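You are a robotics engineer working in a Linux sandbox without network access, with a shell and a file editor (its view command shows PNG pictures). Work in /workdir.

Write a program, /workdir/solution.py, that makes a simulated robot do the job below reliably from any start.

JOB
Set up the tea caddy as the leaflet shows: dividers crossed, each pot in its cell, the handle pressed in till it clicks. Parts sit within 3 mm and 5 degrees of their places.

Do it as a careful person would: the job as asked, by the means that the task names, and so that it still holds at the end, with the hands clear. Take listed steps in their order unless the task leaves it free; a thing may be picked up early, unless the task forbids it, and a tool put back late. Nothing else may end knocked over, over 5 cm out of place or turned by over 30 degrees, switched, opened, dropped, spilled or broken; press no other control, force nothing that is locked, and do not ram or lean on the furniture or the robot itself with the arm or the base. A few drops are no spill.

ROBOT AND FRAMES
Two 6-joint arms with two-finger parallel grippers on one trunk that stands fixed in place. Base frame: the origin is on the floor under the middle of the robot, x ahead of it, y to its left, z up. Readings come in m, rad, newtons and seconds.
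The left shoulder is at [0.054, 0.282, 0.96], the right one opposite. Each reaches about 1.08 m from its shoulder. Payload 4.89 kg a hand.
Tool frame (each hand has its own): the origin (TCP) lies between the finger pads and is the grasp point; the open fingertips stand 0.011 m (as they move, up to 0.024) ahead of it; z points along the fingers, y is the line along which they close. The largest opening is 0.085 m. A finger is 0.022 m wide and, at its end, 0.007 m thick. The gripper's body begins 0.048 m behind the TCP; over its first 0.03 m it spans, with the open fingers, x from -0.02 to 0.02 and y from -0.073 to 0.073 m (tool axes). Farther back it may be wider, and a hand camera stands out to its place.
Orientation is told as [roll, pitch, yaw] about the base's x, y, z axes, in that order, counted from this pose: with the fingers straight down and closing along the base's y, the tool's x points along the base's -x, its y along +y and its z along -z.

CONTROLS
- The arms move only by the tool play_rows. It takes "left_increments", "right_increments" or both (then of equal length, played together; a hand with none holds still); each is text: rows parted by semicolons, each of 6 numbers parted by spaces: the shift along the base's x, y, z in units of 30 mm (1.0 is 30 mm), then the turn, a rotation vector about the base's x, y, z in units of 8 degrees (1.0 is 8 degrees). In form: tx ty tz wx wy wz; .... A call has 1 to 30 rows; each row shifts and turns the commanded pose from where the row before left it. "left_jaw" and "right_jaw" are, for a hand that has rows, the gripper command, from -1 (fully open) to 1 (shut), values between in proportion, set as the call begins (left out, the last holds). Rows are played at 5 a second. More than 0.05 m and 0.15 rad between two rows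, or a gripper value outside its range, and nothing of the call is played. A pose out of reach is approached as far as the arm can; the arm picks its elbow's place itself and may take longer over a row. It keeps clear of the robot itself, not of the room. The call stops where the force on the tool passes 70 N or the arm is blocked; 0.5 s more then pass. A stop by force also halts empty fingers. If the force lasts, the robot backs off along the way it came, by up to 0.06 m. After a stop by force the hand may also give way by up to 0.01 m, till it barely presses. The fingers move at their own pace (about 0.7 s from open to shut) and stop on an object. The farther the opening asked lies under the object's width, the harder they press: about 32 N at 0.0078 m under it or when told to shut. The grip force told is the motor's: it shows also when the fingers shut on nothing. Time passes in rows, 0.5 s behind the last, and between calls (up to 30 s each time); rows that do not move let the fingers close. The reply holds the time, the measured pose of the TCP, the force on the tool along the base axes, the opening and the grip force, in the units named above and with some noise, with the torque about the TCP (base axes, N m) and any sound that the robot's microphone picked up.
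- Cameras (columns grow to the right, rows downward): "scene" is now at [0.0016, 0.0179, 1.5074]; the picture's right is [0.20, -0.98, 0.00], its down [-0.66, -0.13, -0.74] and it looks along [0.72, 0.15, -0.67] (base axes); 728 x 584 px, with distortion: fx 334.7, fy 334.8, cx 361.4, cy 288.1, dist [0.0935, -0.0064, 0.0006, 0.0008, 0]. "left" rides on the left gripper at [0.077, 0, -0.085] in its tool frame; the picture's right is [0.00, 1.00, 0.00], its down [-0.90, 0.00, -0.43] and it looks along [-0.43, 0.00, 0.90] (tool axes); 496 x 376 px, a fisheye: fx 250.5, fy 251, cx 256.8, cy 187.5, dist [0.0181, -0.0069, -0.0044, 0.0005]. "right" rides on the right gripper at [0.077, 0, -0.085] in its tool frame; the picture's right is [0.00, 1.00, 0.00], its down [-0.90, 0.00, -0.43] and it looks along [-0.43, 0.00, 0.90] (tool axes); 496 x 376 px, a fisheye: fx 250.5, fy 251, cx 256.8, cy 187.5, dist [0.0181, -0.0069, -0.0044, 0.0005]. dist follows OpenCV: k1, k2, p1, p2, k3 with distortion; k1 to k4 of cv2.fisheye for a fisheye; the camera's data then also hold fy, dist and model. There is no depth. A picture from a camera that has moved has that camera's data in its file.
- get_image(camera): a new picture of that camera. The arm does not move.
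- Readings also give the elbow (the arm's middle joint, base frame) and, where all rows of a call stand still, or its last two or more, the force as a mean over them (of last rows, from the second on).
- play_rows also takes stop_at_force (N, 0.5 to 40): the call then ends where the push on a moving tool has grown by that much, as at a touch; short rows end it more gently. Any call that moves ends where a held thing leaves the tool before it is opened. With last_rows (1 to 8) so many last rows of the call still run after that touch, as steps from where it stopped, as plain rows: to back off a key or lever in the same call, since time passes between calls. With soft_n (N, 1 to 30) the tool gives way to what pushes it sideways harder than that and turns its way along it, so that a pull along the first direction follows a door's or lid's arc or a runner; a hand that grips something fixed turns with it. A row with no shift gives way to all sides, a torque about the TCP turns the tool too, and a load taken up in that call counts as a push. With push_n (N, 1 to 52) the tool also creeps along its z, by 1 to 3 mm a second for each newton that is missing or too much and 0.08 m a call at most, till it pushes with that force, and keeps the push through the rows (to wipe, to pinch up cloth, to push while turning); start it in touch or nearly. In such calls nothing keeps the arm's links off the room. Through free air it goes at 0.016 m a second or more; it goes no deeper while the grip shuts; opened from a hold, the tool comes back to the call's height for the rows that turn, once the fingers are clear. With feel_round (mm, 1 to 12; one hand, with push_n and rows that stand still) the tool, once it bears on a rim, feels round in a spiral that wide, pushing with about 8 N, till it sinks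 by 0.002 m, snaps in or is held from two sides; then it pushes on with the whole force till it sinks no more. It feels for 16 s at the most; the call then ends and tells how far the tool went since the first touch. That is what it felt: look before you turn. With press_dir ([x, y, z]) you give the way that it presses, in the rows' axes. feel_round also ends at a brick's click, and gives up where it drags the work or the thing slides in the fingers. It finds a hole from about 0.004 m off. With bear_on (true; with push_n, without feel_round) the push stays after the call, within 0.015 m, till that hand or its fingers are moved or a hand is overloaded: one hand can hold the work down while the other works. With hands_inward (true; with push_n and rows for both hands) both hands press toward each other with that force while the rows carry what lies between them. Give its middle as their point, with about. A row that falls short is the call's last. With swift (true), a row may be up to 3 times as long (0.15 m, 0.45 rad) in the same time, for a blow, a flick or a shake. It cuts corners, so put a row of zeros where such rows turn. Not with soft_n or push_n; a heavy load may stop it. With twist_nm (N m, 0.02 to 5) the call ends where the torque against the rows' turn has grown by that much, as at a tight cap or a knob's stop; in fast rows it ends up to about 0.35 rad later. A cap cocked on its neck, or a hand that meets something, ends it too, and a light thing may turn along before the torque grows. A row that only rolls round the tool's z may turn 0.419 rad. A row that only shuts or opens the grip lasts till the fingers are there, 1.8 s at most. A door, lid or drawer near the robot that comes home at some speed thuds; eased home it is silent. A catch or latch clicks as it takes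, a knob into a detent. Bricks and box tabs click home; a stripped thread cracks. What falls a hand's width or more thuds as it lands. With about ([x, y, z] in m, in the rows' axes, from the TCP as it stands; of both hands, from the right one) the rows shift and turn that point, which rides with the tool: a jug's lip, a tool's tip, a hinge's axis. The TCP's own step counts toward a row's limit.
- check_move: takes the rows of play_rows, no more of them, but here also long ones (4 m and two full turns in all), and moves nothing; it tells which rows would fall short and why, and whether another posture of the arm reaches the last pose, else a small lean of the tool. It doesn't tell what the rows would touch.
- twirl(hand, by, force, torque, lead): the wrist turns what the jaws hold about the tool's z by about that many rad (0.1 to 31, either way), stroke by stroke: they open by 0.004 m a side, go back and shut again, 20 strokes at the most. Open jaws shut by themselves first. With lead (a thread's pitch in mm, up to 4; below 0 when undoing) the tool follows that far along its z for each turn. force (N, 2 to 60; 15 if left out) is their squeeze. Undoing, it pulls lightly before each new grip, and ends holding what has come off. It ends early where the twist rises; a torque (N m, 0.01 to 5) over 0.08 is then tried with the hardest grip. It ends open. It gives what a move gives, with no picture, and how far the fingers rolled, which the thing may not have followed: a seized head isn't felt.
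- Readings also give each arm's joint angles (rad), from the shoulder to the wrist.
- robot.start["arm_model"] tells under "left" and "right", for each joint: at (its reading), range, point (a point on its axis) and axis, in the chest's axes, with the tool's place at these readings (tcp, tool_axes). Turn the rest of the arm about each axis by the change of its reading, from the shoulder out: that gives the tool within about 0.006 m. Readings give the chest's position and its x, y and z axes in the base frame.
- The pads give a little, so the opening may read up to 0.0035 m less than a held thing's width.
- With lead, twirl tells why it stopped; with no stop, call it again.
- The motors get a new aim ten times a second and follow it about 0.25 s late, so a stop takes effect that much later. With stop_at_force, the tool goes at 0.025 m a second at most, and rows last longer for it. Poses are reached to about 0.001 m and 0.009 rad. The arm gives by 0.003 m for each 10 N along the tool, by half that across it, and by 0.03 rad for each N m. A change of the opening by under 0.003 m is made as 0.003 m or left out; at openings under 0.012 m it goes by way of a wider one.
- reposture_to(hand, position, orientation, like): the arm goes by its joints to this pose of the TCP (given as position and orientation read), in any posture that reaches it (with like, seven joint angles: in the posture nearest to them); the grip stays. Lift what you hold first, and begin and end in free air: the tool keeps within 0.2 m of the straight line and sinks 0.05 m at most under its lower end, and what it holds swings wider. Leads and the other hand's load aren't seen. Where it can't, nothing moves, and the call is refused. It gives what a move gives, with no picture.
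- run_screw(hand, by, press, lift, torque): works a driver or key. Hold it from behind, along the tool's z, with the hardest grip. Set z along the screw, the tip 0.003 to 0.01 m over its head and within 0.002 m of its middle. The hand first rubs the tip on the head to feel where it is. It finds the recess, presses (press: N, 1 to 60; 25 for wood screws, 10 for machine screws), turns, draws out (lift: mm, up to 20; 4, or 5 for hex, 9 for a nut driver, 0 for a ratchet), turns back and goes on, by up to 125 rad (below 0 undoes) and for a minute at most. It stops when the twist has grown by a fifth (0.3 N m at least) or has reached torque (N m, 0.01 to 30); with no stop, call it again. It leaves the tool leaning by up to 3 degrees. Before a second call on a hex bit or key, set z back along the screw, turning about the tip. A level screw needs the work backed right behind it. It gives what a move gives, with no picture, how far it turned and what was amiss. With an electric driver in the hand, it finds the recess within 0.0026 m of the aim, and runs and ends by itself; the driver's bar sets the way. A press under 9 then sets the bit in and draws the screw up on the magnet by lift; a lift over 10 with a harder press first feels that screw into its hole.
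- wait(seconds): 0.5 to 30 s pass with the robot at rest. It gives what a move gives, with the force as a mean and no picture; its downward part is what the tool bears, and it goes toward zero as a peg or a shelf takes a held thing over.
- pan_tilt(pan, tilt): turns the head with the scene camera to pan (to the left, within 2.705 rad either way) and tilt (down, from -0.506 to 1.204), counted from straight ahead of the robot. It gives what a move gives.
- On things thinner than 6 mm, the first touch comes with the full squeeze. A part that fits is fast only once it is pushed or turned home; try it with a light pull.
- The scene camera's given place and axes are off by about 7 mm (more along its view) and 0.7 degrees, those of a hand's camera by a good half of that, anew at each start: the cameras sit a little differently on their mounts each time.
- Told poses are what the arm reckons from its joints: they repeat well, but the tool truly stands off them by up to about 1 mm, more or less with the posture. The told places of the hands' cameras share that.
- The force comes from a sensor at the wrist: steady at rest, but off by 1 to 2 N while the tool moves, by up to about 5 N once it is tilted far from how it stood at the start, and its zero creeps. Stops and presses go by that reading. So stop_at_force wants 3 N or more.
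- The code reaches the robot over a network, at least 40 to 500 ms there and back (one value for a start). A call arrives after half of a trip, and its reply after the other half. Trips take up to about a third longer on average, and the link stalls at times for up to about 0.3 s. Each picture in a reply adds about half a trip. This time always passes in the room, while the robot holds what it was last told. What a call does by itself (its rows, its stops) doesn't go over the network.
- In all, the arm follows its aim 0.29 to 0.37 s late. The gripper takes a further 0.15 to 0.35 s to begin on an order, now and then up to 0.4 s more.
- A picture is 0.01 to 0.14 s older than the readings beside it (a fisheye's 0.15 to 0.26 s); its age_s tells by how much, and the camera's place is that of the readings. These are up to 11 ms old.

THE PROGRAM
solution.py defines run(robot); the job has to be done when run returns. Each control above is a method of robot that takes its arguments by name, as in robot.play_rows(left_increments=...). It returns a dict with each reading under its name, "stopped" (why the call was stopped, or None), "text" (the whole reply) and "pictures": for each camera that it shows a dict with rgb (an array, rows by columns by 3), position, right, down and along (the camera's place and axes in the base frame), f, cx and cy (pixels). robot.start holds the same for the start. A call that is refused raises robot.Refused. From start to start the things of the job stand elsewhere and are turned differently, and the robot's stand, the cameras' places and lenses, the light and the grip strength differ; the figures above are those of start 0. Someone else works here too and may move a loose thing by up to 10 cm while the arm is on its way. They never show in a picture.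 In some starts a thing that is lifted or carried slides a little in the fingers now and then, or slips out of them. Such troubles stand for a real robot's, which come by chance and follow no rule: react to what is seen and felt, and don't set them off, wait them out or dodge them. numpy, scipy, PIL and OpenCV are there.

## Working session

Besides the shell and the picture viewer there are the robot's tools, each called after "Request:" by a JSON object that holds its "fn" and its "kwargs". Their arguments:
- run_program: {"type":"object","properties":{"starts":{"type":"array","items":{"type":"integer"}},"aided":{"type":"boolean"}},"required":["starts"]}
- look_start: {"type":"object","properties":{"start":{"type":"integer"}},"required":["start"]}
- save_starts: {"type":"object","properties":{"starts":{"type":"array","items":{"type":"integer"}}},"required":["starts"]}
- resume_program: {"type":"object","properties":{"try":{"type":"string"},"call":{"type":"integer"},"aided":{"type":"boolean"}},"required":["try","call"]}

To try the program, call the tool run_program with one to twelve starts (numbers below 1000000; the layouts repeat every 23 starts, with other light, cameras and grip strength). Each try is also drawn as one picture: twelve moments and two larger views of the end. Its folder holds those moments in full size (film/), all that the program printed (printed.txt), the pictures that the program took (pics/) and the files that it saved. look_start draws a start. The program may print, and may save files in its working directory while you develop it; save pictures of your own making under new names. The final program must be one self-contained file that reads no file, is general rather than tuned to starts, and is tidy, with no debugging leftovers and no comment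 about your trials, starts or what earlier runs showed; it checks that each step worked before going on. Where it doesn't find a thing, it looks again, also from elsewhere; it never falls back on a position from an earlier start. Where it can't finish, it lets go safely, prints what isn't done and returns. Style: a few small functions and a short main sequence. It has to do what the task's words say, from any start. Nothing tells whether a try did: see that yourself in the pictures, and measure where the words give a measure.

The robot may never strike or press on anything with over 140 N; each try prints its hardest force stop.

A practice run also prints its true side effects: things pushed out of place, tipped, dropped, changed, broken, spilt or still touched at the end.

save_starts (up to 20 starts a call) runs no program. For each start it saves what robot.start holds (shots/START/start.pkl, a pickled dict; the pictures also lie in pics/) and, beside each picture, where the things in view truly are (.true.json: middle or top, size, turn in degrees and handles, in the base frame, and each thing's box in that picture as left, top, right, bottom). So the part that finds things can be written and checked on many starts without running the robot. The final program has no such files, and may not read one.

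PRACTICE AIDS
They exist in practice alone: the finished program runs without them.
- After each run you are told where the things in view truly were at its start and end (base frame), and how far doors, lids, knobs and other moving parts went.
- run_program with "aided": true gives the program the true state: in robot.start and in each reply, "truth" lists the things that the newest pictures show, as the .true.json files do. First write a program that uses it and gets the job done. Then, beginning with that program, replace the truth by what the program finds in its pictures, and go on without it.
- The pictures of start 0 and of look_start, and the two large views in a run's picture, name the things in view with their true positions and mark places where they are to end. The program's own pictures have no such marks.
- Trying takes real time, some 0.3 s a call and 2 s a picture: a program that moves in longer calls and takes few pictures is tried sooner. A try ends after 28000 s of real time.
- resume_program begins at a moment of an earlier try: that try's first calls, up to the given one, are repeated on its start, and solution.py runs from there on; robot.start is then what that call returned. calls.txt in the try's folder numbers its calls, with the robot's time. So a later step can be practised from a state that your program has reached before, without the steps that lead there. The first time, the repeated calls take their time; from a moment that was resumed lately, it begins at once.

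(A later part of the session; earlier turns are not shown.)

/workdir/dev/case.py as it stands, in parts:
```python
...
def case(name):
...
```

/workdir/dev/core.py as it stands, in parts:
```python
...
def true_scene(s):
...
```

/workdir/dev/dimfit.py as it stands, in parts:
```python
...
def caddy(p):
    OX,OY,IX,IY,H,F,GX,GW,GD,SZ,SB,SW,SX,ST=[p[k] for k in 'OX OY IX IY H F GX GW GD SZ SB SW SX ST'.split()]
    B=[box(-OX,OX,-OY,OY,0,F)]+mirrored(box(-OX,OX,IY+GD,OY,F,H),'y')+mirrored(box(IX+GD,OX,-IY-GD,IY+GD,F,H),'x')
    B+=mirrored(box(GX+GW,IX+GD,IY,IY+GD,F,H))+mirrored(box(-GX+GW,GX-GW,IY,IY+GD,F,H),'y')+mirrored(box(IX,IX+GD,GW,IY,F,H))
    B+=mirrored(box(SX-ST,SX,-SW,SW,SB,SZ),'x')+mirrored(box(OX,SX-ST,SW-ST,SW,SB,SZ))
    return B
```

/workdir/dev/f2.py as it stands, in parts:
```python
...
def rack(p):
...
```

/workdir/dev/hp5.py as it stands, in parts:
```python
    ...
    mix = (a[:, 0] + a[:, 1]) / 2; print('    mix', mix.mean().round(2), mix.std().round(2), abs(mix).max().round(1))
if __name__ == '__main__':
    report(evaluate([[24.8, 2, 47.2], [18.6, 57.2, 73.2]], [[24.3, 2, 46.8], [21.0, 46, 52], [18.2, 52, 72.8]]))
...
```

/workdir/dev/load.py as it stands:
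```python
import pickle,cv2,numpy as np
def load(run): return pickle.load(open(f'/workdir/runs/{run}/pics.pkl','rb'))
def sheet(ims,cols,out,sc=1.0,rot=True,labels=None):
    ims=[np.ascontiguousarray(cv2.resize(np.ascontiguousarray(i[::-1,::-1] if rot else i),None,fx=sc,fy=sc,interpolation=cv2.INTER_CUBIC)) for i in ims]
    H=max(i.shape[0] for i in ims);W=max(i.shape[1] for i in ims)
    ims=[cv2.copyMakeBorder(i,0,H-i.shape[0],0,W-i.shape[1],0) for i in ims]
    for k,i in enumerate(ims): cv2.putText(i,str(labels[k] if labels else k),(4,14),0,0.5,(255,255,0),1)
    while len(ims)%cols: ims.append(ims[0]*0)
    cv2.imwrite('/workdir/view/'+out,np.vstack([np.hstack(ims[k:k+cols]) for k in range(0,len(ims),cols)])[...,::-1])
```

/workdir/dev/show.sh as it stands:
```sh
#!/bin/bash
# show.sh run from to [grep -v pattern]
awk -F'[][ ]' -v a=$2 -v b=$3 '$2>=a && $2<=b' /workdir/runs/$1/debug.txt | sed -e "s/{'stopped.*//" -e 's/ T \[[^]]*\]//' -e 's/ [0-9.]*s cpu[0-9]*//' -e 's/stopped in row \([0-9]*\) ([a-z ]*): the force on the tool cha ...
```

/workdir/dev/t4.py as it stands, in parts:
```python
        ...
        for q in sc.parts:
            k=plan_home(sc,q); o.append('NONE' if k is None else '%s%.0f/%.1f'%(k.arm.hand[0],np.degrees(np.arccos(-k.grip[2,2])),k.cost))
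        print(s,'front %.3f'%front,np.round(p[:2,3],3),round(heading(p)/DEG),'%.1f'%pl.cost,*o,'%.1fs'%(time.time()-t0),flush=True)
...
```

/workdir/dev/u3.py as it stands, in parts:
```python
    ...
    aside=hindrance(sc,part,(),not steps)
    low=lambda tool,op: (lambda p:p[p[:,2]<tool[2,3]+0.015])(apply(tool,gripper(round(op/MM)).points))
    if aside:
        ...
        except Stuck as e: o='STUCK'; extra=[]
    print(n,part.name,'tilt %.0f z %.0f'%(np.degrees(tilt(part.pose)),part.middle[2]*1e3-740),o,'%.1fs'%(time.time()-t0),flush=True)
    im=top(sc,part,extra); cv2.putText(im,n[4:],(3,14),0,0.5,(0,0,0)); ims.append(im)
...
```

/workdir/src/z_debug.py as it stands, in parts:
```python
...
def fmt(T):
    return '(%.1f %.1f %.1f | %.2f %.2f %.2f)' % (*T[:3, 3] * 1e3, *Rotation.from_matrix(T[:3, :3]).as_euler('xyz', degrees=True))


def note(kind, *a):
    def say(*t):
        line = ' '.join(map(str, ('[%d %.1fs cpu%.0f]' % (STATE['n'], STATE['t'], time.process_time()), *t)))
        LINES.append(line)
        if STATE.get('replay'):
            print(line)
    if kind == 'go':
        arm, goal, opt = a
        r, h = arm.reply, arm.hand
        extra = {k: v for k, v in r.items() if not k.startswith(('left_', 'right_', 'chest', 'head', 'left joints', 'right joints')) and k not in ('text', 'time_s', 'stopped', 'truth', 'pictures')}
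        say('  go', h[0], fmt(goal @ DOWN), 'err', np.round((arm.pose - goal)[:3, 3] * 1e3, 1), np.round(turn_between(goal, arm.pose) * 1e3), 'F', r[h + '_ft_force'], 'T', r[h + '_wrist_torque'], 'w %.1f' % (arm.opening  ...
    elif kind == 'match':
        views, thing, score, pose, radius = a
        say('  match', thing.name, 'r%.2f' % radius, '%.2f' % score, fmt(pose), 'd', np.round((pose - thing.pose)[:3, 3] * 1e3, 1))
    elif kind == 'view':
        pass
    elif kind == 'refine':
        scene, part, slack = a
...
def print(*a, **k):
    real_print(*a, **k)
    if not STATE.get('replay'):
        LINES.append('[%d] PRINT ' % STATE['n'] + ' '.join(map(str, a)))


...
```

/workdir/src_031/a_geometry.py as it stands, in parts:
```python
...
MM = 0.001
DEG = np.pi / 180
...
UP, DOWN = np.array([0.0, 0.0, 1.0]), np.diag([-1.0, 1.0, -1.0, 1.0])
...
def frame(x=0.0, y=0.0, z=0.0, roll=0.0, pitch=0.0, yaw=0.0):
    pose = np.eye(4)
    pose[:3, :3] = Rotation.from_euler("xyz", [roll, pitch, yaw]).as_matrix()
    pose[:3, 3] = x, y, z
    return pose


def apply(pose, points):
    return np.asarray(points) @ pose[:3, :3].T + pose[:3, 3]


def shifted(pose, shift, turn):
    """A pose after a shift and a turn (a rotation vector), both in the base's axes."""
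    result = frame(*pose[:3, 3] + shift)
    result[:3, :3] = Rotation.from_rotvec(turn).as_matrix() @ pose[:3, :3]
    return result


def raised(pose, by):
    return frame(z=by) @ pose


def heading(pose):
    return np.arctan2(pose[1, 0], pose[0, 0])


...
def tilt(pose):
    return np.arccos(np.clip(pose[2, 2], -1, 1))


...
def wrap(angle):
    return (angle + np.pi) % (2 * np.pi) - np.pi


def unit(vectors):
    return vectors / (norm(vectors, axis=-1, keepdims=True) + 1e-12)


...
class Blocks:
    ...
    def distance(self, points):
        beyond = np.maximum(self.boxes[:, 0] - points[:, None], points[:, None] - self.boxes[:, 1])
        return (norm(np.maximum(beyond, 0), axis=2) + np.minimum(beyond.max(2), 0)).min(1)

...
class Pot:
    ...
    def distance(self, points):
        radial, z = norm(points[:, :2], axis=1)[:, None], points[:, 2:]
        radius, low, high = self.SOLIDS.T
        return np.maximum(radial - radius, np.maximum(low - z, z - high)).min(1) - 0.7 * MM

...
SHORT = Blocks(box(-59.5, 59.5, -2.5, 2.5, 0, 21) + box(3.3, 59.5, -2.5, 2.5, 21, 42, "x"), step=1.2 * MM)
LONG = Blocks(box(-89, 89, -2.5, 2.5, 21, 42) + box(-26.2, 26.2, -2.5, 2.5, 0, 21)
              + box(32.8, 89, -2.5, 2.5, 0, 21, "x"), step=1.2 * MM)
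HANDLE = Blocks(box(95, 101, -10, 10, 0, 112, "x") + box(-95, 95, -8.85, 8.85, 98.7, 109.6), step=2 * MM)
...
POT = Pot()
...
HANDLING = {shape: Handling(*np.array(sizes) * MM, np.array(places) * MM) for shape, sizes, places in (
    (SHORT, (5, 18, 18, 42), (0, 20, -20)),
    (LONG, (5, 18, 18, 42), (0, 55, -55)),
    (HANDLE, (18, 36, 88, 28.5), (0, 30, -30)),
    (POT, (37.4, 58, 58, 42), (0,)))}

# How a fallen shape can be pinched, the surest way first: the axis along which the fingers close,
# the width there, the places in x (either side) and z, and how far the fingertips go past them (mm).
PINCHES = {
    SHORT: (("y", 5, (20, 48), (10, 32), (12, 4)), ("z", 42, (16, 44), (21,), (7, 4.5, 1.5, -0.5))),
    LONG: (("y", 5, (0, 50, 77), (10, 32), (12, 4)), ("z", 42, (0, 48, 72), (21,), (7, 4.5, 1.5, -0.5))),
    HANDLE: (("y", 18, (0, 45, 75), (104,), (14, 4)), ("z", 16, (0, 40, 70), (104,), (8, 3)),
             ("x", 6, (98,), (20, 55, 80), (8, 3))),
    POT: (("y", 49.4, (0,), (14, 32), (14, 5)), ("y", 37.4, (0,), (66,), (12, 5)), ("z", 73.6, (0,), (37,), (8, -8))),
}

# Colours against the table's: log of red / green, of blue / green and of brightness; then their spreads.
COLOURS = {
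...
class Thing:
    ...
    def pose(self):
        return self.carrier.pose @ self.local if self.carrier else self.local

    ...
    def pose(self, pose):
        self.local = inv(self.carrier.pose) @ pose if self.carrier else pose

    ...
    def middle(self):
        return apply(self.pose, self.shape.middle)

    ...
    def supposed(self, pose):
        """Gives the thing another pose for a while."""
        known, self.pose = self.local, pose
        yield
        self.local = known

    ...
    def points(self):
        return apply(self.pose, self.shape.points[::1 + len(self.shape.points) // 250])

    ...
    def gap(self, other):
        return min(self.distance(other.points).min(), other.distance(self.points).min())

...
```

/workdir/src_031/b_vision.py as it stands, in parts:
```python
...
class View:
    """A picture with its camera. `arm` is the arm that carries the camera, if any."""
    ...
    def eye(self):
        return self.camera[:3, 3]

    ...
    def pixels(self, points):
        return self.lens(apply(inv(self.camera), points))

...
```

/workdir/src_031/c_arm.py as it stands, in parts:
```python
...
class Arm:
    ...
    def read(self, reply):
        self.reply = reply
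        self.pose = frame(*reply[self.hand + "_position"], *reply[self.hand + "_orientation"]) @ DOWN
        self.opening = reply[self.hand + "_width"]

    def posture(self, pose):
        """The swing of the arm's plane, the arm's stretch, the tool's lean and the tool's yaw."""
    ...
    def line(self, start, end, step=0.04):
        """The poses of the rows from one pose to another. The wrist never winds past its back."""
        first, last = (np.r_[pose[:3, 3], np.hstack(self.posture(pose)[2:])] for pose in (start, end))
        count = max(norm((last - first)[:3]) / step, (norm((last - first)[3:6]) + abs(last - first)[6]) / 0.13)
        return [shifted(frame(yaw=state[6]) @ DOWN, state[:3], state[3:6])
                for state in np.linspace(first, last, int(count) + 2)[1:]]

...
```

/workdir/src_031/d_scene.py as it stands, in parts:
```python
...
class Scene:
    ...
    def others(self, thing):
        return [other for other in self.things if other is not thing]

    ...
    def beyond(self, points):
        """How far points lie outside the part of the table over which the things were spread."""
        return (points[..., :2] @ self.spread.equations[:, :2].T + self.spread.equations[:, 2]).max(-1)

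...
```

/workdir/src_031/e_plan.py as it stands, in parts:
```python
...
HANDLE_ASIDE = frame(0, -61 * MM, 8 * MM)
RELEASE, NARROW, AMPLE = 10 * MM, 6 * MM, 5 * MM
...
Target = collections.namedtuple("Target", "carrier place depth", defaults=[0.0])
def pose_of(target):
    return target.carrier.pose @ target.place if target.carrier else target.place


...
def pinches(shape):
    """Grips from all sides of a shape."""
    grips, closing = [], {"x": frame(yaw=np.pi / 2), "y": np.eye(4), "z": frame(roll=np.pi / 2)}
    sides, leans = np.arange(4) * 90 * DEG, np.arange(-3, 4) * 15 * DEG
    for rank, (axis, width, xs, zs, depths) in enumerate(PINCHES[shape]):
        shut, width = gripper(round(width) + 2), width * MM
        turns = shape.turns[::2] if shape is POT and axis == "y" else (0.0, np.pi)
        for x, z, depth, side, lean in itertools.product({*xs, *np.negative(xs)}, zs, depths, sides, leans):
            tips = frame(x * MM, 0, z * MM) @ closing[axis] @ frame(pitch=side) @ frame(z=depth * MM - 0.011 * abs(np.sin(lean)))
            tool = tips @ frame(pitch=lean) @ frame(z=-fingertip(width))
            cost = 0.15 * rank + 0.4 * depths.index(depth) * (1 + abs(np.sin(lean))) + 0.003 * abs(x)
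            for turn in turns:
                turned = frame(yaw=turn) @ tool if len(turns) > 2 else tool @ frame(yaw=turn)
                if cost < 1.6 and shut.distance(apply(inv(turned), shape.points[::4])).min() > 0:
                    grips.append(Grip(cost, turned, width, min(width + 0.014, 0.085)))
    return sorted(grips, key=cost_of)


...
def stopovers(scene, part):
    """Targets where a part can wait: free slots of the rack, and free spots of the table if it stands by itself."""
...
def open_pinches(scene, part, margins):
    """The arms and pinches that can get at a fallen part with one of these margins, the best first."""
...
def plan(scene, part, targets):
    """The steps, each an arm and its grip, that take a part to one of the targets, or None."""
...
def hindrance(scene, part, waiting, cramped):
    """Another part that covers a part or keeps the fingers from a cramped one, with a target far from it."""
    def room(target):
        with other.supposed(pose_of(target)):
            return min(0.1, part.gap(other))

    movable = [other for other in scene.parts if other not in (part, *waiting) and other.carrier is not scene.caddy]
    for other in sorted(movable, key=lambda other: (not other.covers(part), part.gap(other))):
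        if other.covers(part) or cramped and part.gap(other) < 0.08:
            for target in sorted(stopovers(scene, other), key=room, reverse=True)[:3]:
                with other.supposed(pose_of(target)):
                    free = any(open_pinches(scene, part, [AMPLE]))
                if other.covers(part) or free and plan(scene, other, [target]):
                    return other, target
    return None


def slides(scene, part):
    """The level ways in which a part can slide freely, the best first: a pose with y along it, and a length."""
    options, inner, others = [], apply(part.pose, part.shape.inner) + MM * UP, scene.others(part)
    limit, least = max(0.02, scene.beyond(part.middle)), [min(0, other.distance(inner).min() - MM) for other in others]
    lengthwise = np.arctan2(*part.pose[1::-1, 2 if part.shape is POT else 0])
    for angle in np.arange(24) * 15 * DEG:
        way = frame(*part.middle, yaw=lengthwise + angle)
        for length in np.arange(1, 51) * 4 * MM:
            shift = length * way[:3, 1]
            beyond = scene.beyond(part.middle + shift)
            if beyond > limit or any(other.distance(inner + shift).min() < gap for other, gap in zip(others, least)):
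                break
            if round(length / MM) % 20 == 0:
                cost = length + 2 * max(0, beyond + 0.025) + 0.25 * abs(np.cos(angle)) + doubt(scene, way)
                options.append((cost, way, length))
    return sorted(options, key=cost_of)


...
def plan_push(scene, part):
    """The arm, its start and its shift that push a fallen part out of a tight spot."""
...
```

View /workdir/view/top.png

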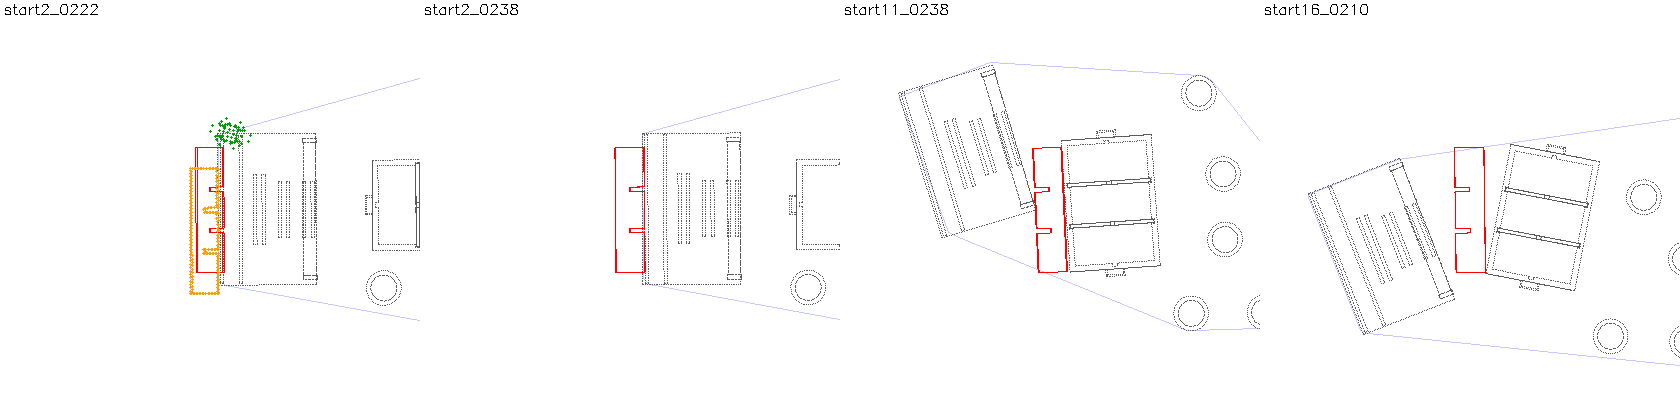

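View /workdir/view/cases.png

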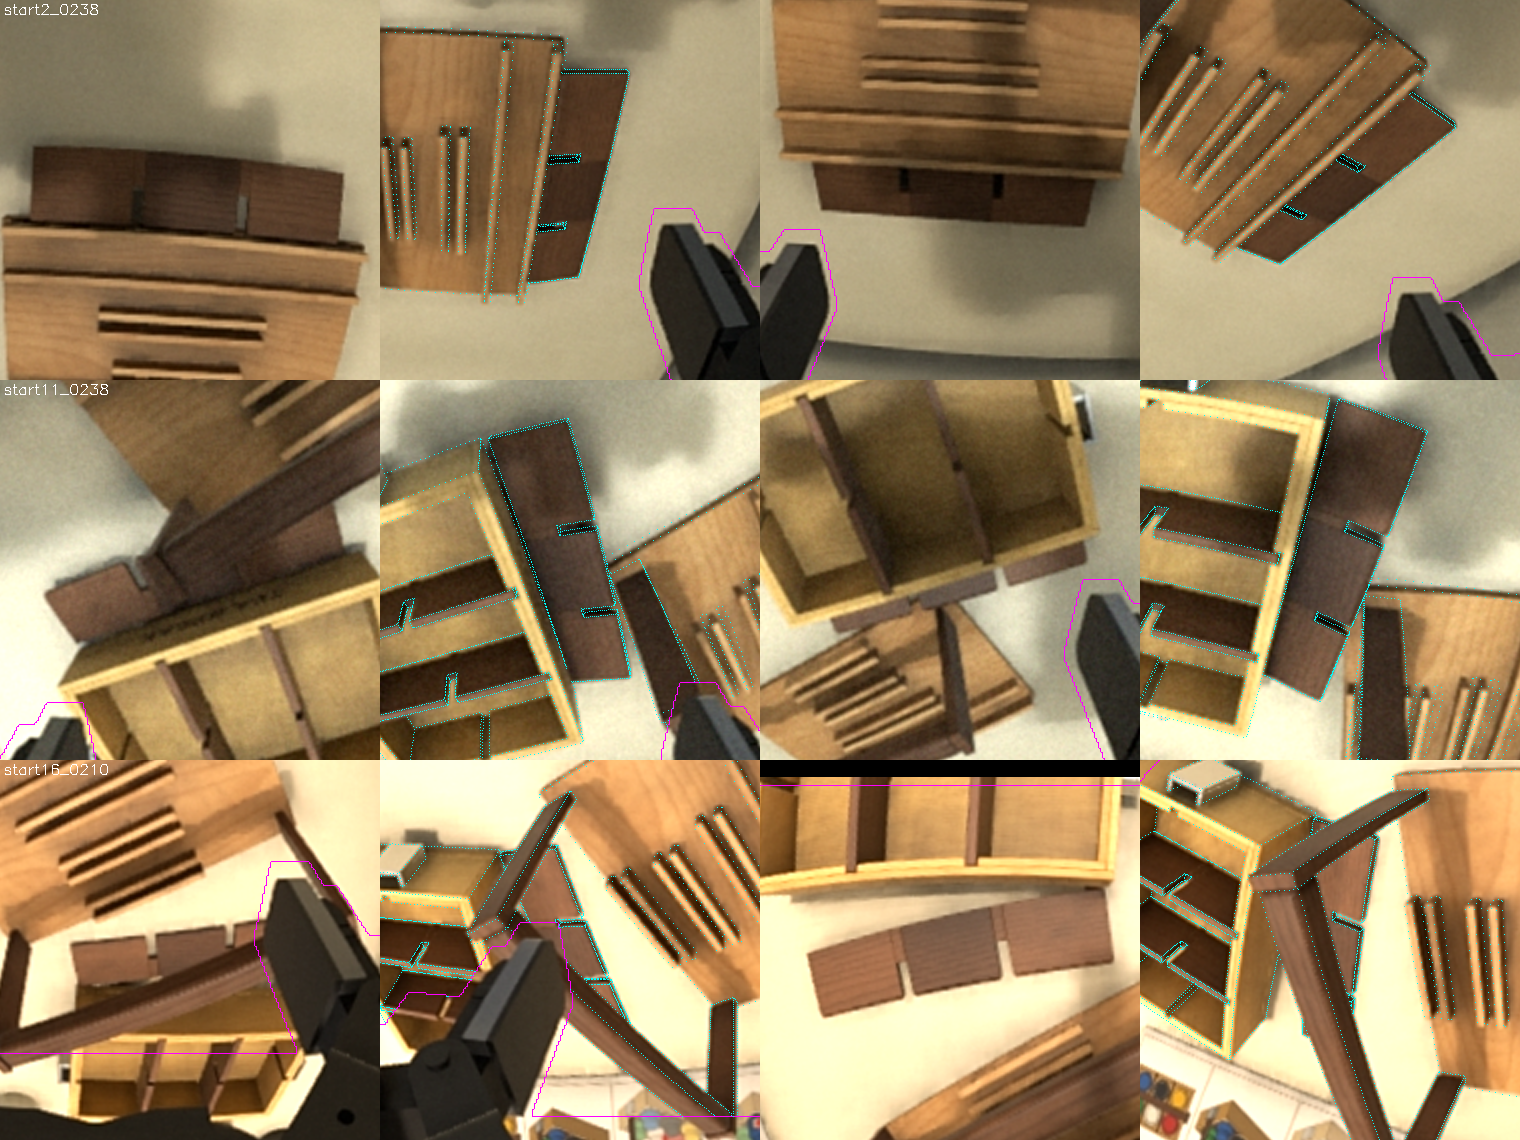

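```bash
cd /workdir/dev; tail -12 core.py; cat > x1.py <<'E'
from core import *
from PIL import Image
ims=[]
for s in map(int,sys.argv[1:]):
    sc=true_scene(s); v=View(sc.robot.start['pictures']['scene'])
    c=np.array([0.70,0.15]) if sc.caddy.pose[0,3]>0.6 else np.array([0.55,0.45]); n=330; k=300
    r,cc=np.indices((n,n)); P=np.dstack([c[0]+(n/2-r)/k,c[1]+(n/2-cc)/k,np.full((n,n),.74)])
    im=cv2.remap(v.rgb,v.pixels(P).astype(np.float32),None,cv2.INTER_LINEAR).clip(0,255).astype(np.uint8)
    pts=np.vstack([t.points[:,:2] for t in sc.things if not t.carrier]); h=ConvexHull(pts); q=pts[h.vertices]
    cv2.polylines(im,[np.c_[n/2-(q[:,1]-c[1])*k,n/2-(q[:,0]-c[0])*k].astype(int)],True,(0,0,255)); cv2.putText(im,str(s),(3,14),0,0.5,(255,0,0)); cv2.line(im,(5,n-5),(35,n-5),(255,0,0),2)
    ims.append(im)
while len(ims)%6: ims.append(ims[0]*0)
Image.fromarray(np.vstack([np.hstack(ims[i:i+6]) for i in range(0,len(ims),6)])).save('/workdir/view/top.png')
E
python x1.py $(seq 0 22)
```

```text
    return tr
def true_scene(s):
    class R: start=pickle.load(open(f'/workdir/shots/{s}/start.pkl','rb'))
    sc=Scene(R); tr=truth(s)
    P=lambda n: frame(*tr[n]['centre'][:2],.74,yaw=tr[n]['yaw']*DEG)
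    sc.caddy.pose=P('tea caddy'); sc.rack.pose=P('caddy handle')@frame(y=-0.051)
    assert norm(sc.parts[-1].pose[:2,3]-tr['caddy handle']['centre'][:2])<0.004
    for p in sc.parts:
        if p.shape is POT: p.pose=P(p.name)@frame(yaw=-tr[p.name]['yaw']*DEG)
    return sc
def fmt(T):
    return '(%.1f %.1f %.1f | %.1f %.1f %.1f)' % (*T[:3, 3] * 1e3, *Rotation.from_matrix(T[:3, :3]).as_euler('xyz', degrees=True))
```

View /workdir/view/top.png

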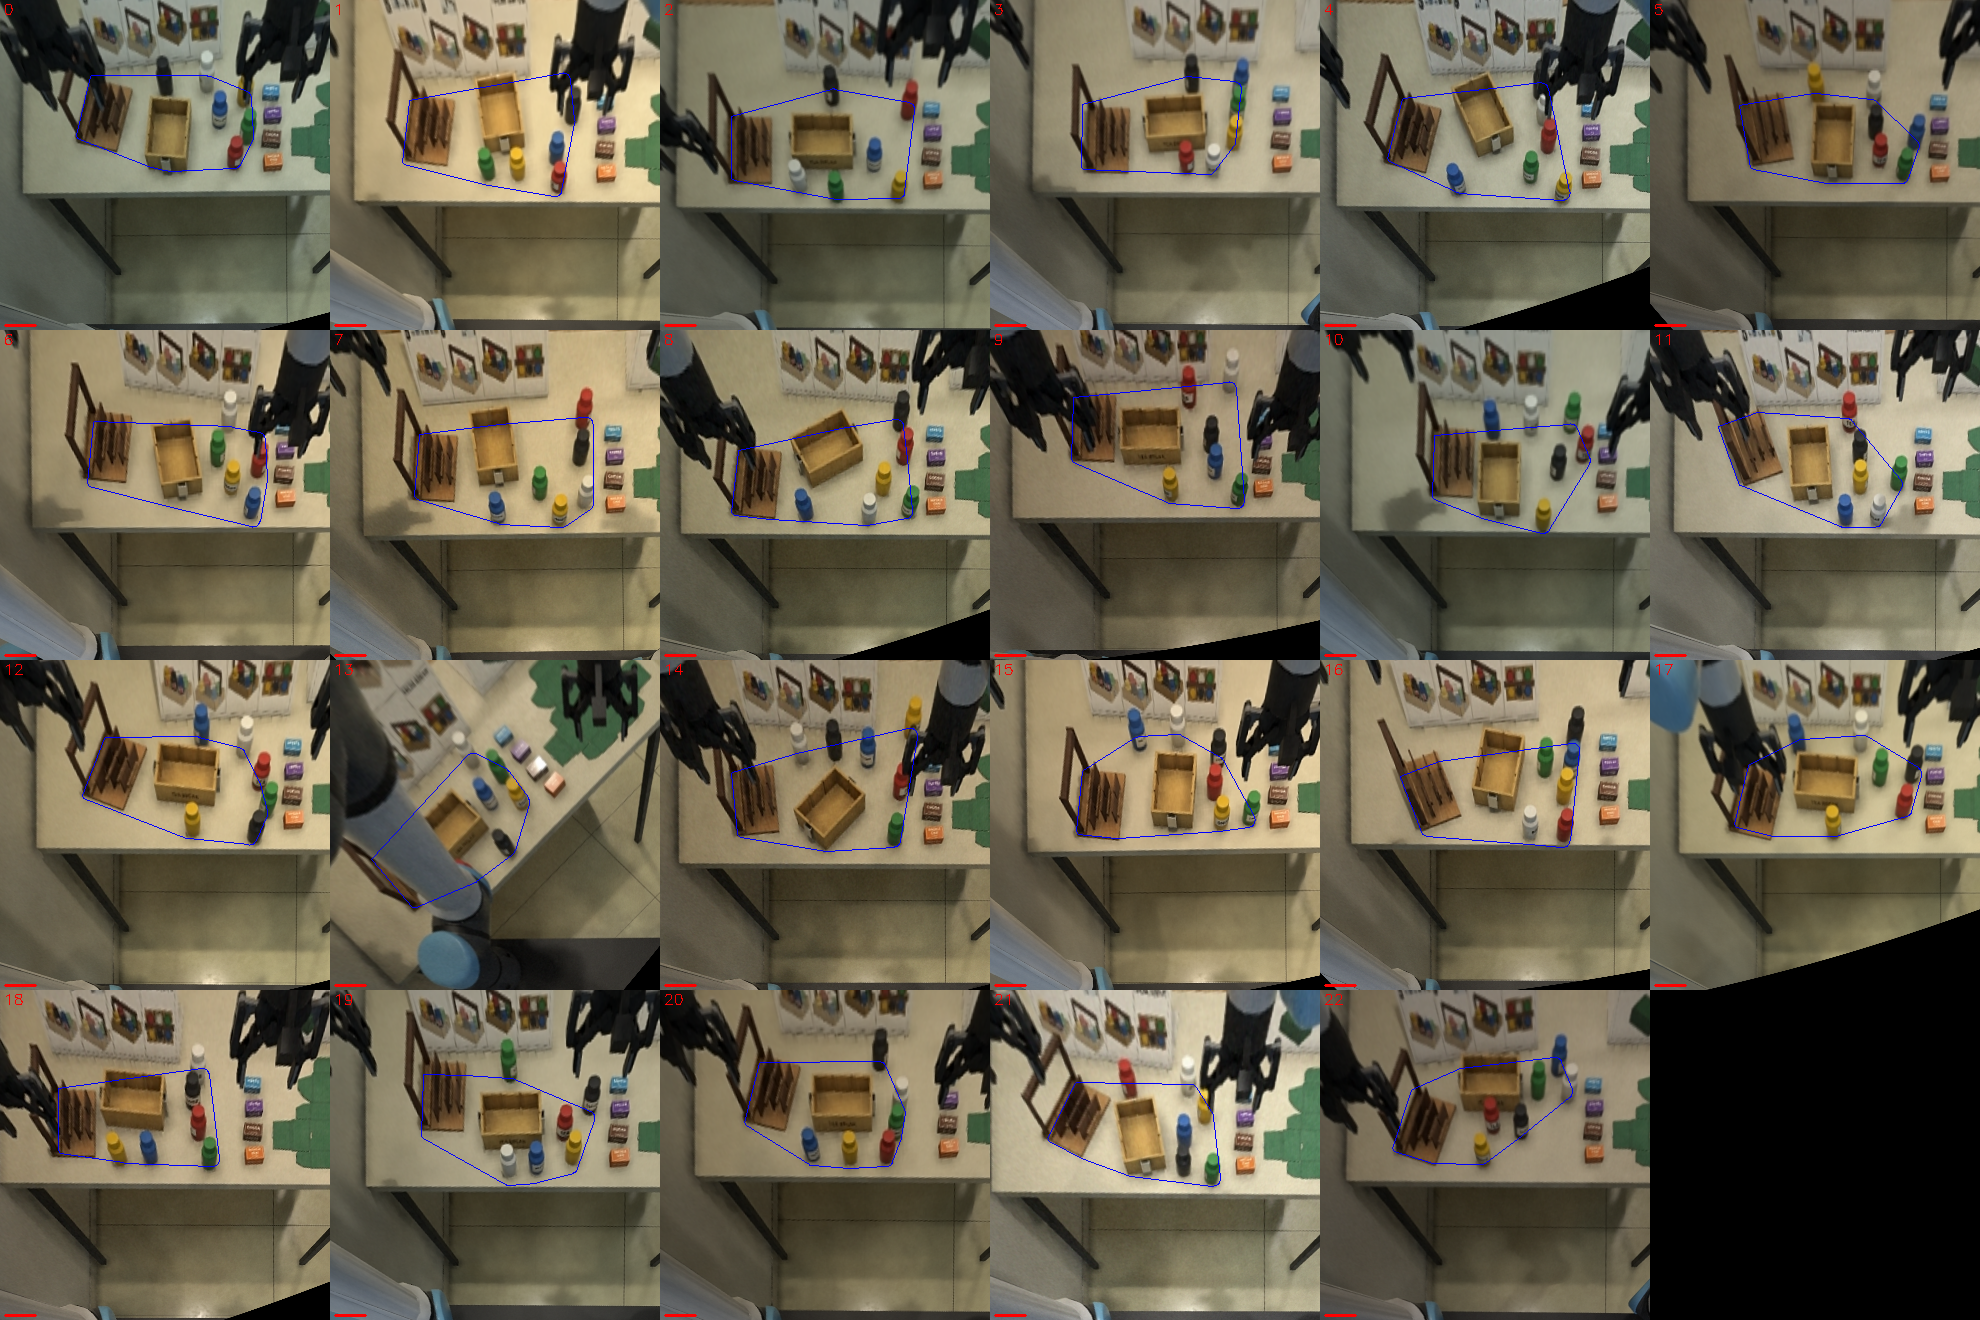

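```bash
cd /workdir; W=220 dev/show.sh 031_start2 222 228; grep -h "DRAG" -A6 runs/0{27,28,29,30,31}_start*/debug.txt | grep "stop_at_force': 6" | sed -E 's/.*err (\[[^]]*\]).* F (\[[^]]*\]).*stop_at_force.: 6\}/\1 \2/' | cut -c1-70 | paste - - - | head -30
```

```text
[222]   match rack r0.02 0.78 (753.8 392.9 739.9 | -0.00 0.00 0.28) d [-0.4  2.1 -0.1]
[222] TUMBLED long divider 0.76 (753.0 455.5 759.6 | -115.09 0.17 0.24) middle [752.9 474.5 750.7] views 4 truth [(([753., 476., 753.]), 0.0, 121)]
[222] DRAG long divider (862.3 445.7 783.3 | 0.00 0.00 -14.76) [-30.   8.   0.]
[223]   go l (862.3 445.7 850.2 | 0.00 0.00 -14.76) err [-1.2 -0.1 -0.5] [-3. -3.  5.] F [0.1, 0.3, -1.5] w 5.7 0.1   
[224]   go l (861.5 445.6 783.5 | -0.07 -0.15 -14.59) err [ 0.4 -0.   0.6] [-1. -1.  4.] F [-0.6, -0.7, -0.5] w 5.7 0.1 {'stop_at_force': 4}  
[225]     TRUTH MOVED long divider [753. 476. 753.] 0.0 -> [753. 481. 746.] 0.0 tilt 101
[225]   go l (831.5 453.5 783.5 | -0.07 -0.15 -14.59) err [0.2 0.5 0.4] [-1. -1.  4.] F [0.5, 0.6, 0.6] w 5.7 0.1 {'stop_at_force': 6}  
[226]   go l (841.2 451.0 788.5 | -0.07 -0.15 -14.59) err [-0.2  0.   0.6] [-1. -1.  4.] F [0.0, 1.0, -0.2] w 5.7 0.0   
[227]   go l (841.1 451.0 788.9 | -0.10 -0.20 -14.45) err [-0.1  0.   0.2] [-0. -0.  1.] F [-0.1, 1.1, -0.4] w 15.6 0.0   
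[228]   go l (841.1 451.1 850.3 | -0.11 -0.22 -14.41) err [0.3 0.1 0. ] [-0. -0.  0.] F [0.4, 0.7, -1.2] w 15.6 0.1   
[ 0.7 -0.9 -0.2] [0.6, 0.0, 0.1]  	[ 0.5  0.4 -0.5] [0.1, -0.4, 0.1]  	[-0.1  0.8  0.2] [0.3, 0.2, 0.4]  
[-0.4  0.2  0.8] [0.2, 0.5, 0.1]  	[-0.3  0.1 -0.1] [0.1, 0.1, -0.1]  	[ 0.6 -0.   1.2] [-3.1, 1.4, -0.5]  
[ 0.2 -0.2  0.4] [0.9, -0.4, 3.4]  	[ 0.1 -0.8 -0.1] [1.5, 1.3, 2.1]  	[-0.2 -0.3  0.4] [1.0, 0.8, 1.3]  
[ 0.1 -0.3 -1.4] [0.2, -0.4, 0.0]  	[ 0.7 -0.1 -0.2] [0.4, 0.3, 0.8]  	[ 0.1 -0.6 -0.5] [0.6, -0.4, -0.2]  
[0.8 0.4 1. ] [-0.3, 0.1, 0.0]  	[ 1.5 -1.3  1.3] [0.2, 0.0, 0.0]  	[0.5 0.4 1.1] [2.3, 0.8, -0.4]  
[ 0.6 -0.6 -1.5] [2.3, 0.8, -0.4]  	[ 1.  -0.3  1. ] [0.1, -0.1, -0.5]  	[0.2 0.5 0.4] [0.5, 0.6, 0.6]  
[ 1.1 -0.5  1. ] [0.7, -0.1, -0.4]  	[ 0.4 -0.6 -0.5] [1.0, 0.3, 0.2]  	[-1.   0.4 -0.3] [-0.1, 0.0, 0.4]  
[-1.2  0.8  0.1] [0.1, 0.1, -0.3]  	[1.  0.4 2.3] [0.9, -1.0, 2.5]  	[1.  0.6 0.6] [0.7, -0.1, -0.2]  
```

```bash
cd /workdir; python - <<'E'
def sub(f,a,b):
    s=open(f).read(); assert s.count(a)==1,(f,a,s.count(a)); open(f,'w').write(s.replace(a,b))
sub('src/e_plan.py','''    limit, least = max(0.02, scene.beyond(part.middle)), [min(0, other.distance(inner).min() - MM) for other in others]
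''','''    least = [min(0, other.distance(inner).min() - MM) for other in others]
''')
sub('src/e_plan.py','''        way = frame(*part.middle, yaw=lengthwise + angle)
''','''        way = frame(*part.middle, yaw=lengthwise + angle)
        from_the_edge = way[:2, 1] @ unit(part.middle[:2]) > 0.5
        limit = max(0.02, scene.beyond(part.middle)) + 0.05 * from_the_edge
''')
sub('src/e_plan.py','''                    free = any(open_pinches(scene, part, [AMPLE]))
                if other.covers''','''                    free = other.shape is HANDLE and part.gap(other) > 0.08 or any(open_pinches(scene, part, [AMPLE]))
                if other.covers''')
s=open('dev/u3.py').read()
s=s.replace("    low=lambda","    if aside and __import__('os').environ.get('THEN'):\n        print('  first aside',aside[0].name,fmt(pose_of(aside[1]))); aside[0].carrier=None; aside[0].pose=pose_of(aside[1]); stops=stopovers(sc,part)\n        steps=plan(sc,part,stops+[t] if tilt(part.pose)>15*DEG else [t]+stops); aside=hindrance(sc,part,(),not steps)\n    low=lambda")
open('dev/u3.py','w').write(s)
E
cd dev; THEN=1 python u3.py top 031_start2_0222 031_start2_0238 031_start11_0238 031_start16_0210
```

```text
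031_start2_0222 long divider tilt 115 z 11 left DRAG [171.   1.   0.] lean 20 4.9s
031_start2_0238 long divider tilt 100 z 6 left DRAG [171.   1.   0.] lean 20 2.3s
  first aside handle (833.0 424.0 748.0 | 0.0 0.0 16.7)
031_start11_0238 long divider tilt 105 z 7 left DRAG [171.   8.   0.] lean 0 4.9s
  first aside handle (769.2 374.7 748.0 | 0.0 0.0 21.3)
031_start16_0210 long divider tilt 93 z 3 left DRAG [-71.  -1.   0.] lean 20 1.8s
```

View /workdir/view/top.png

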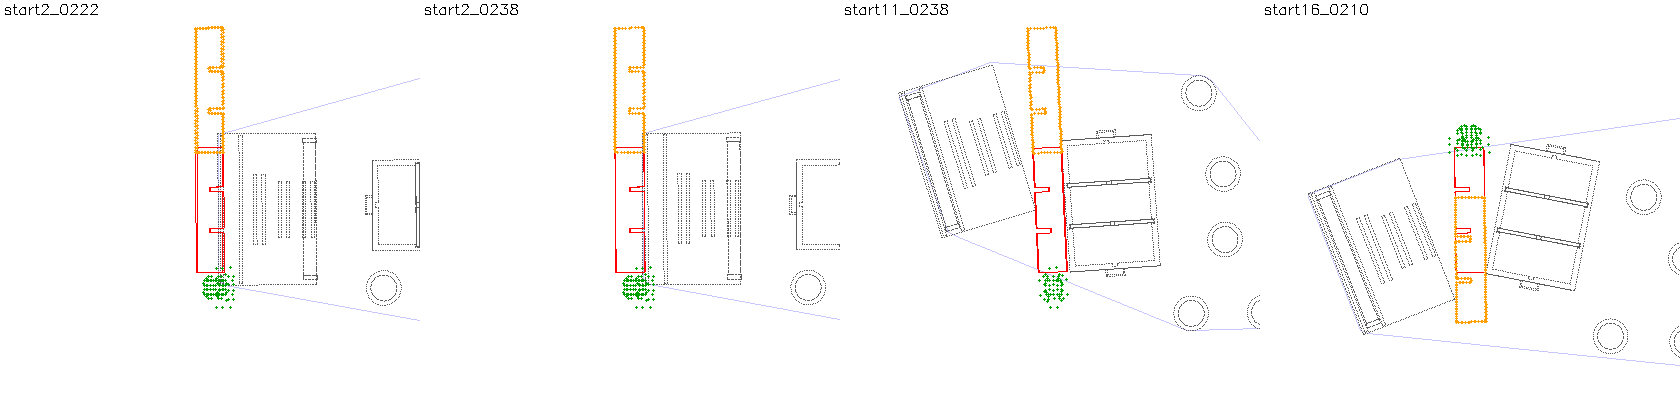

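```bash
cd /workdir/dev; cat > x2.py <<'E'
from case import *
for n in sys.argv[1:]:
    sc,part,views,d=case(n); h=sc.parts[-1]
    if 'start2' not in n: h.pose=sc.rack.pose@h.slot
    print(n,fmt(part.pose),'limit %.1f'%np.degrees(sc.left.swing_limit))
    for cost,way,length in slides(sc,part)[:22]:
        with part.supposed(frame(*length*way[:3,1])@part.pose):
            fr=[next(((a.hand,round(g.cost,2),round(g.width*1e3)) for a,g in open_pinches(sc,part,[m])),None) for m in (AMPLE,2*MM)]
        print('  %.2f'%cost,np.round(length*way[:2,1]*1e3),fr)
E
python x2.py 031_start2_0238 031_start11_0238
```

```text
031_start2_0238 (752.2 460.1 749.4 | 100.1 -0.2 -179.8) limit 14.5
  0.11 [20.  0.] [None, None]
  0.11 [-20.  -0.] [None, None]
  0.13 [40.  0.] [None, None]
  0.13 [-40.  -0.] [None, None]
  0.15 [60.  0.] [None, None]
  0.15 [-60.  -0.] [None, None]
  0.17 [80.  0.] [None, None]
  0.17 [-80.  -0.] [None, None]
  0.18 [19.  5.] [None, None]
  0.19 [100.   0.] [None, None]
  0.19 [-100.   -0.] [None, None]
  0.21 [39. 11.] [None, None]
  0.21 [120.   1.] [None, None]
  0.24 [58. 16.] [None, None]
  0.25 [17. 10.] [None, None]
  0.26 [140.   1.] [None, None]
  0.27 [77. 21.] [None, None]
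  0.29 [35. 20.] [None, None]
  0.30 [96. 26.] [None, None]
  0.31 [14. 14.] [None, None]
  0.32 [160.   1.] [None, None]
  0.33 [52. 30.] [None, None]
031_start11_0238 (763.1 277.0 752.8 | 104.9 -0.0 2.6) limit 11.3
  0.02 [-20.  -1.] [None, None]
  0.02 [20.  1.] [None, None]
  0.04 [-40.  -2.] [None, ('left', np.float64(1.57), 42)]
  0.04 [40.  2.] [None, None]
  0.06 [-60.  -3.] [None, ('left', np.float64(1.57), 42)]
  0.06 [60.  3.] [None, ('left', np.float64(1.57), 42)]
  0.08 [80.  4.] [None, ('left', np.float64(1.49), 42)]
  0.08 [19.  6.] [None, None]
  0.08 [-20.   4.] [None, None]
  0.10 [100.   5.] [None, ('left', np.float64(1.49), 42)]
  0.10 [38. 12.] [None, None]
  0.10 [-39.   9.] [None, None]
  0.11 [-80.  -4.] [None, ('left', np.float64(1.49), 42)]
  0.12 [120.   5.] [None, None]
  0.12 [57. 18.] [None, ('left', np.float64(1.57), 42)]
  0.12 [-59.  13.] [None, ('left', np.float64(1.57), 42)]
  0.14 [140.   6.] [None, ('left', np.float64(1.35), 42)]
  0.14 [76. 24.] [None, ('left', np.float64(1.49), 42)]
  0.15 [-18.   9.] [None, None]
  0.15 [17. 11.] [None, None]
  0.16 [160.   7.] [None, None]
  0.16 [-100.   -5.] [None, ('left', np.float64(1.49), 42)]
```

```bash
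cd /workdir; python - <<'E'
def sub(f,a,b):
    s=open(f).read(); assert s.count(a)==1,(f,a,s.count(a)); open(f,'w').write(s.replace(a,b))
s=open('src/a_geometry.py').read()
i,j=s.index('# How a fallen shape can be pinched'),s.index('    HANDLE: (("y", 18')
s=s[:i]+'''# How a fallen shape can be pinched, the surest way first: the axis along which the fingers close,
# the width there, the places in x (either side) and z, and how far the fingertips go past them (mm).
# The axes "z+" and "z-" lie a little off z, for a divider that rests on a raised edge.
CLOSING = {"x": frame(yaw=90 * DEG), "y": frame(), "z": frame(roll=90 * DEG),
           "z+": frame(roll=103 * DEG), "z-": frame(roll=77 * DEG)}
PINCHES = {
    SHORT: (("y", 5, (20, 48), (10, 32), (12, 4)), ("z", 42, (16, 44), (21,), (7, 4.5, 1.5, -0.5)),
            ("z+", 42, (16, 44), (21,), (8, 4.5)), ("z-", 42, (16, 44), (21,), (8, 4.5))),
    LONG: (("y", 5, (0, 50, 77), (10, 32), (12, 4)), ("z", 42, (0, 48, 72), (21,), (7, 4.5, 1.5, -0.5)),
           ("z+", 42, (0, 48, 72), (21,), (8, 4.5)), ("z-", 42, (0, 48, 72), (21,), (8, 4.5))),
'''+s[j:]
open('src/a_geometry.py','w').write(s)
sub('src/e_plan.py','''    grips, closing = [], {"x": frame(yaw=np.pi / 2), "y": np.eye(4), "z": frame(roll=np.pi / 2)}
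    sides, leans = np.arange(4)''','''    grips, sides, leans = [], np.arange(4)''')
sub('src/e_plan.py','@ closing[axis] @','@ CLOSING[axis] @')
E
cd dev; python x2.py 031_start2_0238 031_start11_0238 | grep -v "None, None" | head -24;  THEN=1 python u3.py top 031_start2_0222 031_start2_0238 031_start11_0238 031_start16_0210
```

```text
031_start2_0238 (752.2 460.1 749.4 | 100.1 -0.2 -179.8) limit 14.5
  0.15 [60.  0.] [('left', np.float64(1.07), 42), ('left', np.float64(1.07), 42)]
  0.17 [80.  0.] [('left', np.float64(0.99), 42), ('left', np.float64(0.99), 42)]
  0.19 [100.   0.] [('left', np.float64(0.99), 42), ('left', np.float64(0.99), 42)]
  0.21 [120.   1.] [('left', np.float64(0.99), 42), ('left', np.float64(0.99), 42)]
  0.24 [58. 16.] [('left', np.float64(1.07), 42), ('left', np.float64(1.07), 42)]
  0.26 [140.   1.] [('left', np.float64(0.85), 42), ('left', np.float64(0.85), 42)]
  0.27 [77. 21.] [('left', np.float64(1.07), 42), ('left', np.float64(0.99), 42)]
  0.30 [96. 26.] [('left', np.float64(0.99), 42), ('left', np.float64(0.99), 42)]
  0.32 [160.   1.] [('left', np.float64(0.85), 42), ('left', np.float64(0.85), 42)]
  0.33 [52. 30.] [None, ('left', np.float64(1.1), 42)]
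031_start11_0238 (763.1 277.0 752.8 | 104.9 -0.0 2.6) limit 11.3
  0.04 [-40.  -2.] [('left', np.float64(1.17), 42), ('left', np.float64(0.67), 42)]
  0.06 [-60.  -3.] [('left', np.float64(0.67), 42), ('left', np.float64(0.67), 42)]
  0.06 [60.  3.] [('left', np.float64(0.67), 42), ('left', np.float64(0.67), 42)]
  0.08 [80.  4.] [('left', np.float64(0.59), 42), ('left', np.float64(0.59), 42)]
  0.10 [100.   5.] [('left', np.float64(0.59), 42), ('left', np.float64(0.59), 42)]
  0.10 [-39.   9.] [('left', np.float64(1.17), 42), ('left', np.float64(1.17), 42)]
  0.11 [-80.  -4.] [('left', np.float64(0.59), 42), ('left', np.float64(0.59), 42)]
  0.12 [120.   5.] [('left', np.float64(0.59), 42), ('left', np.float64(0.59), 42)]
  0.12 [57. 18.] [None, ('left', np.float64(1.57), 42)]
  0.12 [-59.  13.] [('left', np.float64(0.67), 42), ('left', np.float64(0.67), 42)]
  0.14 [140.   6.] [('left', np.float64(0.45), 42), ('left', np.float64(0.45), 42)]
  0.14 [76. 24.] [None, ('left', np.float64(1.49), 42)]
031_start2_0222 long divider tilt 115 z 11 left DRAG [171.   1.   0.] lean 20 8.4s
031_start2_0238 long divider tilt 100 z 6 left DRAG [71.  0.  0.] lean 20 1.4s
  first aside handle (833.0 424.0 748.0 | 0.0 0.0 16.7)
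031_start11_0238 long divider tilt 105 z 7 left DRAG [-51.  -2.   0.] lean 20 2.9s
  first aside handle (769.2 374.7 748.0 | 0.0 0.0 21.3)
031_start16_0210 long divider tilt 93 z 3 left DRAG [-71.  -1.   0.] lean 20 2.7s
```

```bash
cd /workdir/dev; cat > mc.py <<'E'
"""Monte Carlo of flat landings: mc.py part_index seed count"""
from core import *
from scipy.optimize import linprog
from PIL import Image
def heights(sc,part,xy):
    h=np.full(len(xy),.74)
    for t in sc.others(part):
        if t.shape is POT:
            h=np.where(norm(xy-t.pose[:2,3],axis=1)<.025,np.maximum(h,t.pose[2,3]+.074),h); continue
        q=apply(inv(t.pose),np.c_[xy,np.full(len(xy),t.pose[2,3])])
        for lo,hi in t.shape.boxes:
            if t.shape is HANDLE and lo[2]>.05: continue
            h=np.where((q[:,:2]>lo[:2]).all(1)&(q[:,:2]<hi[:2]).all(1),np.maximum(h,t.pose[2,3]+hi[2]),h)
    return h
def rest(sc,part,xy,yaw):
    L=part.shape.boxes[:,1,0].max(); uv=np.array([(u,v) for u in np.linspace(-L,L,60) for v in np.linspace(-.021,.021,22)])
    R=frame(yaw=yaw)[:2,:2]; h=heights(sc,part,xy+uv@R.T)
    r=linprog([0,0,1],A_ub=-np.c_[uv,np.ones(len(uv))],b_ub=-h,bounds=[(None,None)]*3); a,b,c=r.x
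    if np.hypot(a,b)>0.62: return None
    n=unit(np.array([-a,-b,1])); T=shifted(np.eye(4),[0,0,0],unit(np.cross(UP,n))*np.arccos(min(1,n[2])))
    return frame(*xy,c+.0025/n[2],yaw=yaw)@T@frame(roll=np.pi/2)@frame(*-part.shape.middle)
def top(sc,part,title):
    im=np.full((330,330,3),255,np.uint8); c=part.middle[:2]
    px=lambda p: np.c_[165-(p[:,1]-c[1])*600,165-(p[:,0]-c[0])*600].astype(int)
    cv2.polylines(im,[px(sc.spread.points[sc.spread.vertices])],True,(200,200,255))
    for t in sc.things:
        for q in px(apply(t.pose,t.shape.points)): cv2.circle(im,tuple(q),0,(255,0,0) if t is part else (90,90,90))
    cv2.putText(im,title,(3,14),0,0.5,(0,0,0)); return im
def sample(idx,seed):
    r=np.random.default_rng(seed); s=int(r.integers(23)); sc=true_scene(s); part=sc.parts[idx]
    sc.left.calibrated=True; sc.left.swing_limit=sc.left.posture(raised(sc.parts[-1].pose,0.1)@DOWN)[0]+1.5*DEG
    sc.spread=ConvexHull(np.vstack([t.points[:,:2] for t in sc.things if not t.carrier]))
    for p in sc.parts[:idx]: p.carrier,p.seat,p.local=sc.caddy,p.home,p.home
    if idx==2: sc.parts[-1].seat=sc.parts[-1].local=HANDLE_ASIDE
    a,b=part.pose,sc.caddy.pose@part.home; part.carrier=None
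    for _ in range(200):
        t=r.random()**1.5; yaw=heading(a)+t*wrap(2*(heading(b)-heading(a)))/2+r.normal()*10*DEG
        xy=a[:2,3]+t*(b-a)[:2,3]+frame(yaw=yaw)[:2,:2]@(r.normal(size=2)*[.01,.04]); pose=rest(sc,part,xy,yaw+np.pi*r.integers(2))
        if pose is not None: part.pose=pose; return s,sc,part
def solve(sc,part):
    t=Target(sc.caddy,part.home,HANDLING[part.shape].depth); story=[]
    for _ in range(7):
        steps=plan(sc,part,stopovers(sc,part)+[t]); aside=hindrance(sc,part,(),not steps)
        if aside:
            o,g=aside; o.carrier,o.seat,o.local=g.carrier,g.place,g.place; story.append('aside:'+o.name[:6])
        elif steps: return True,story+['%s%.0f/%.1f'%(steps[0][0].hand[0],steps[0][1].width*1e3,steps[0][1].cost)]
        else:
            try: arm,tool,shift=plan_push(sc,part)
            except Stuck: return False,story+['STUCK']
            story.append('push%.0f'%(norm(shift)*1e3-11)); shift=shift*(1-.011/norm(shift))
            pose=rest(sc,part,part.middle[:2]+shift[:2],heading(part.pose))
            part.pose=frame(*shift)@part.pose if pose is None else pose
    return False,story
if __name__=='__main__':
    idx=int(sys.argv[1])
    for seed in (range(*map(int,sys.argv[2].split(':'))) if ':' in sys.argv[2] else map(int,sys.argv[2:])):
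        s,sc,part=sample(idx,seed); t0=time.time(); d='tilt %.0f z %.0f'%(np.degrees(np.arccos(abs(part.pose[2,1]))),part.middle[2]*1e3-740)
        ok,story=solve(sc,part); print(idx,seed,'layout',s,d,*story,'%.0fs'%(time.time()-t0),'' if ok else 'FAIL',flush=True)
        if not ok: Image.fromarray(top(sc,part,f'{idx} {seed} L{s} {d}')).save(f'/tmp/mc_{idx}_{seed}.png')
E
export OMP_NUM_THREADS=1; rm -f /tmp/mc_*.png; (timeout 560 python mc.py 2 0:80 > /tmp/a.txt 2>&1 & timeout 560 python mc.py 2 80:160 > /tmp/b.txt 2>&1; wait); cat /tmp/a.txt /tmp/b.txt | wc -l; grep -h -E "FAIL|Error|push.*push" /tmp/a.txt /tmp/b.txt; cat /tmp/a.txt /tmp/b.txt | sed -E 's/.* z -?[0-9]+ //; s/[0-9.]+//g' | sort | uniq -c | sort -rn
```

```text
164
2 120 layout 7 tilt 30 z 16 push160 push20 l42/0.1 11s 
     97 l/ s 
     57 aside:handle l/ s 
      4 aside:handle push l/ s 
      2 /workdir/dev/mcpy:: RuntimeWarning: invalid value encountered in arccos
      2   s,sc,part=sample(idx,seed); t=timetime(); d='tilt %f z %f'%(npdegrees(nparccos(abs(partpose[,]))),partmiddle[]*e-)
      1 push push l/ s 
      1 push l/ s 
```

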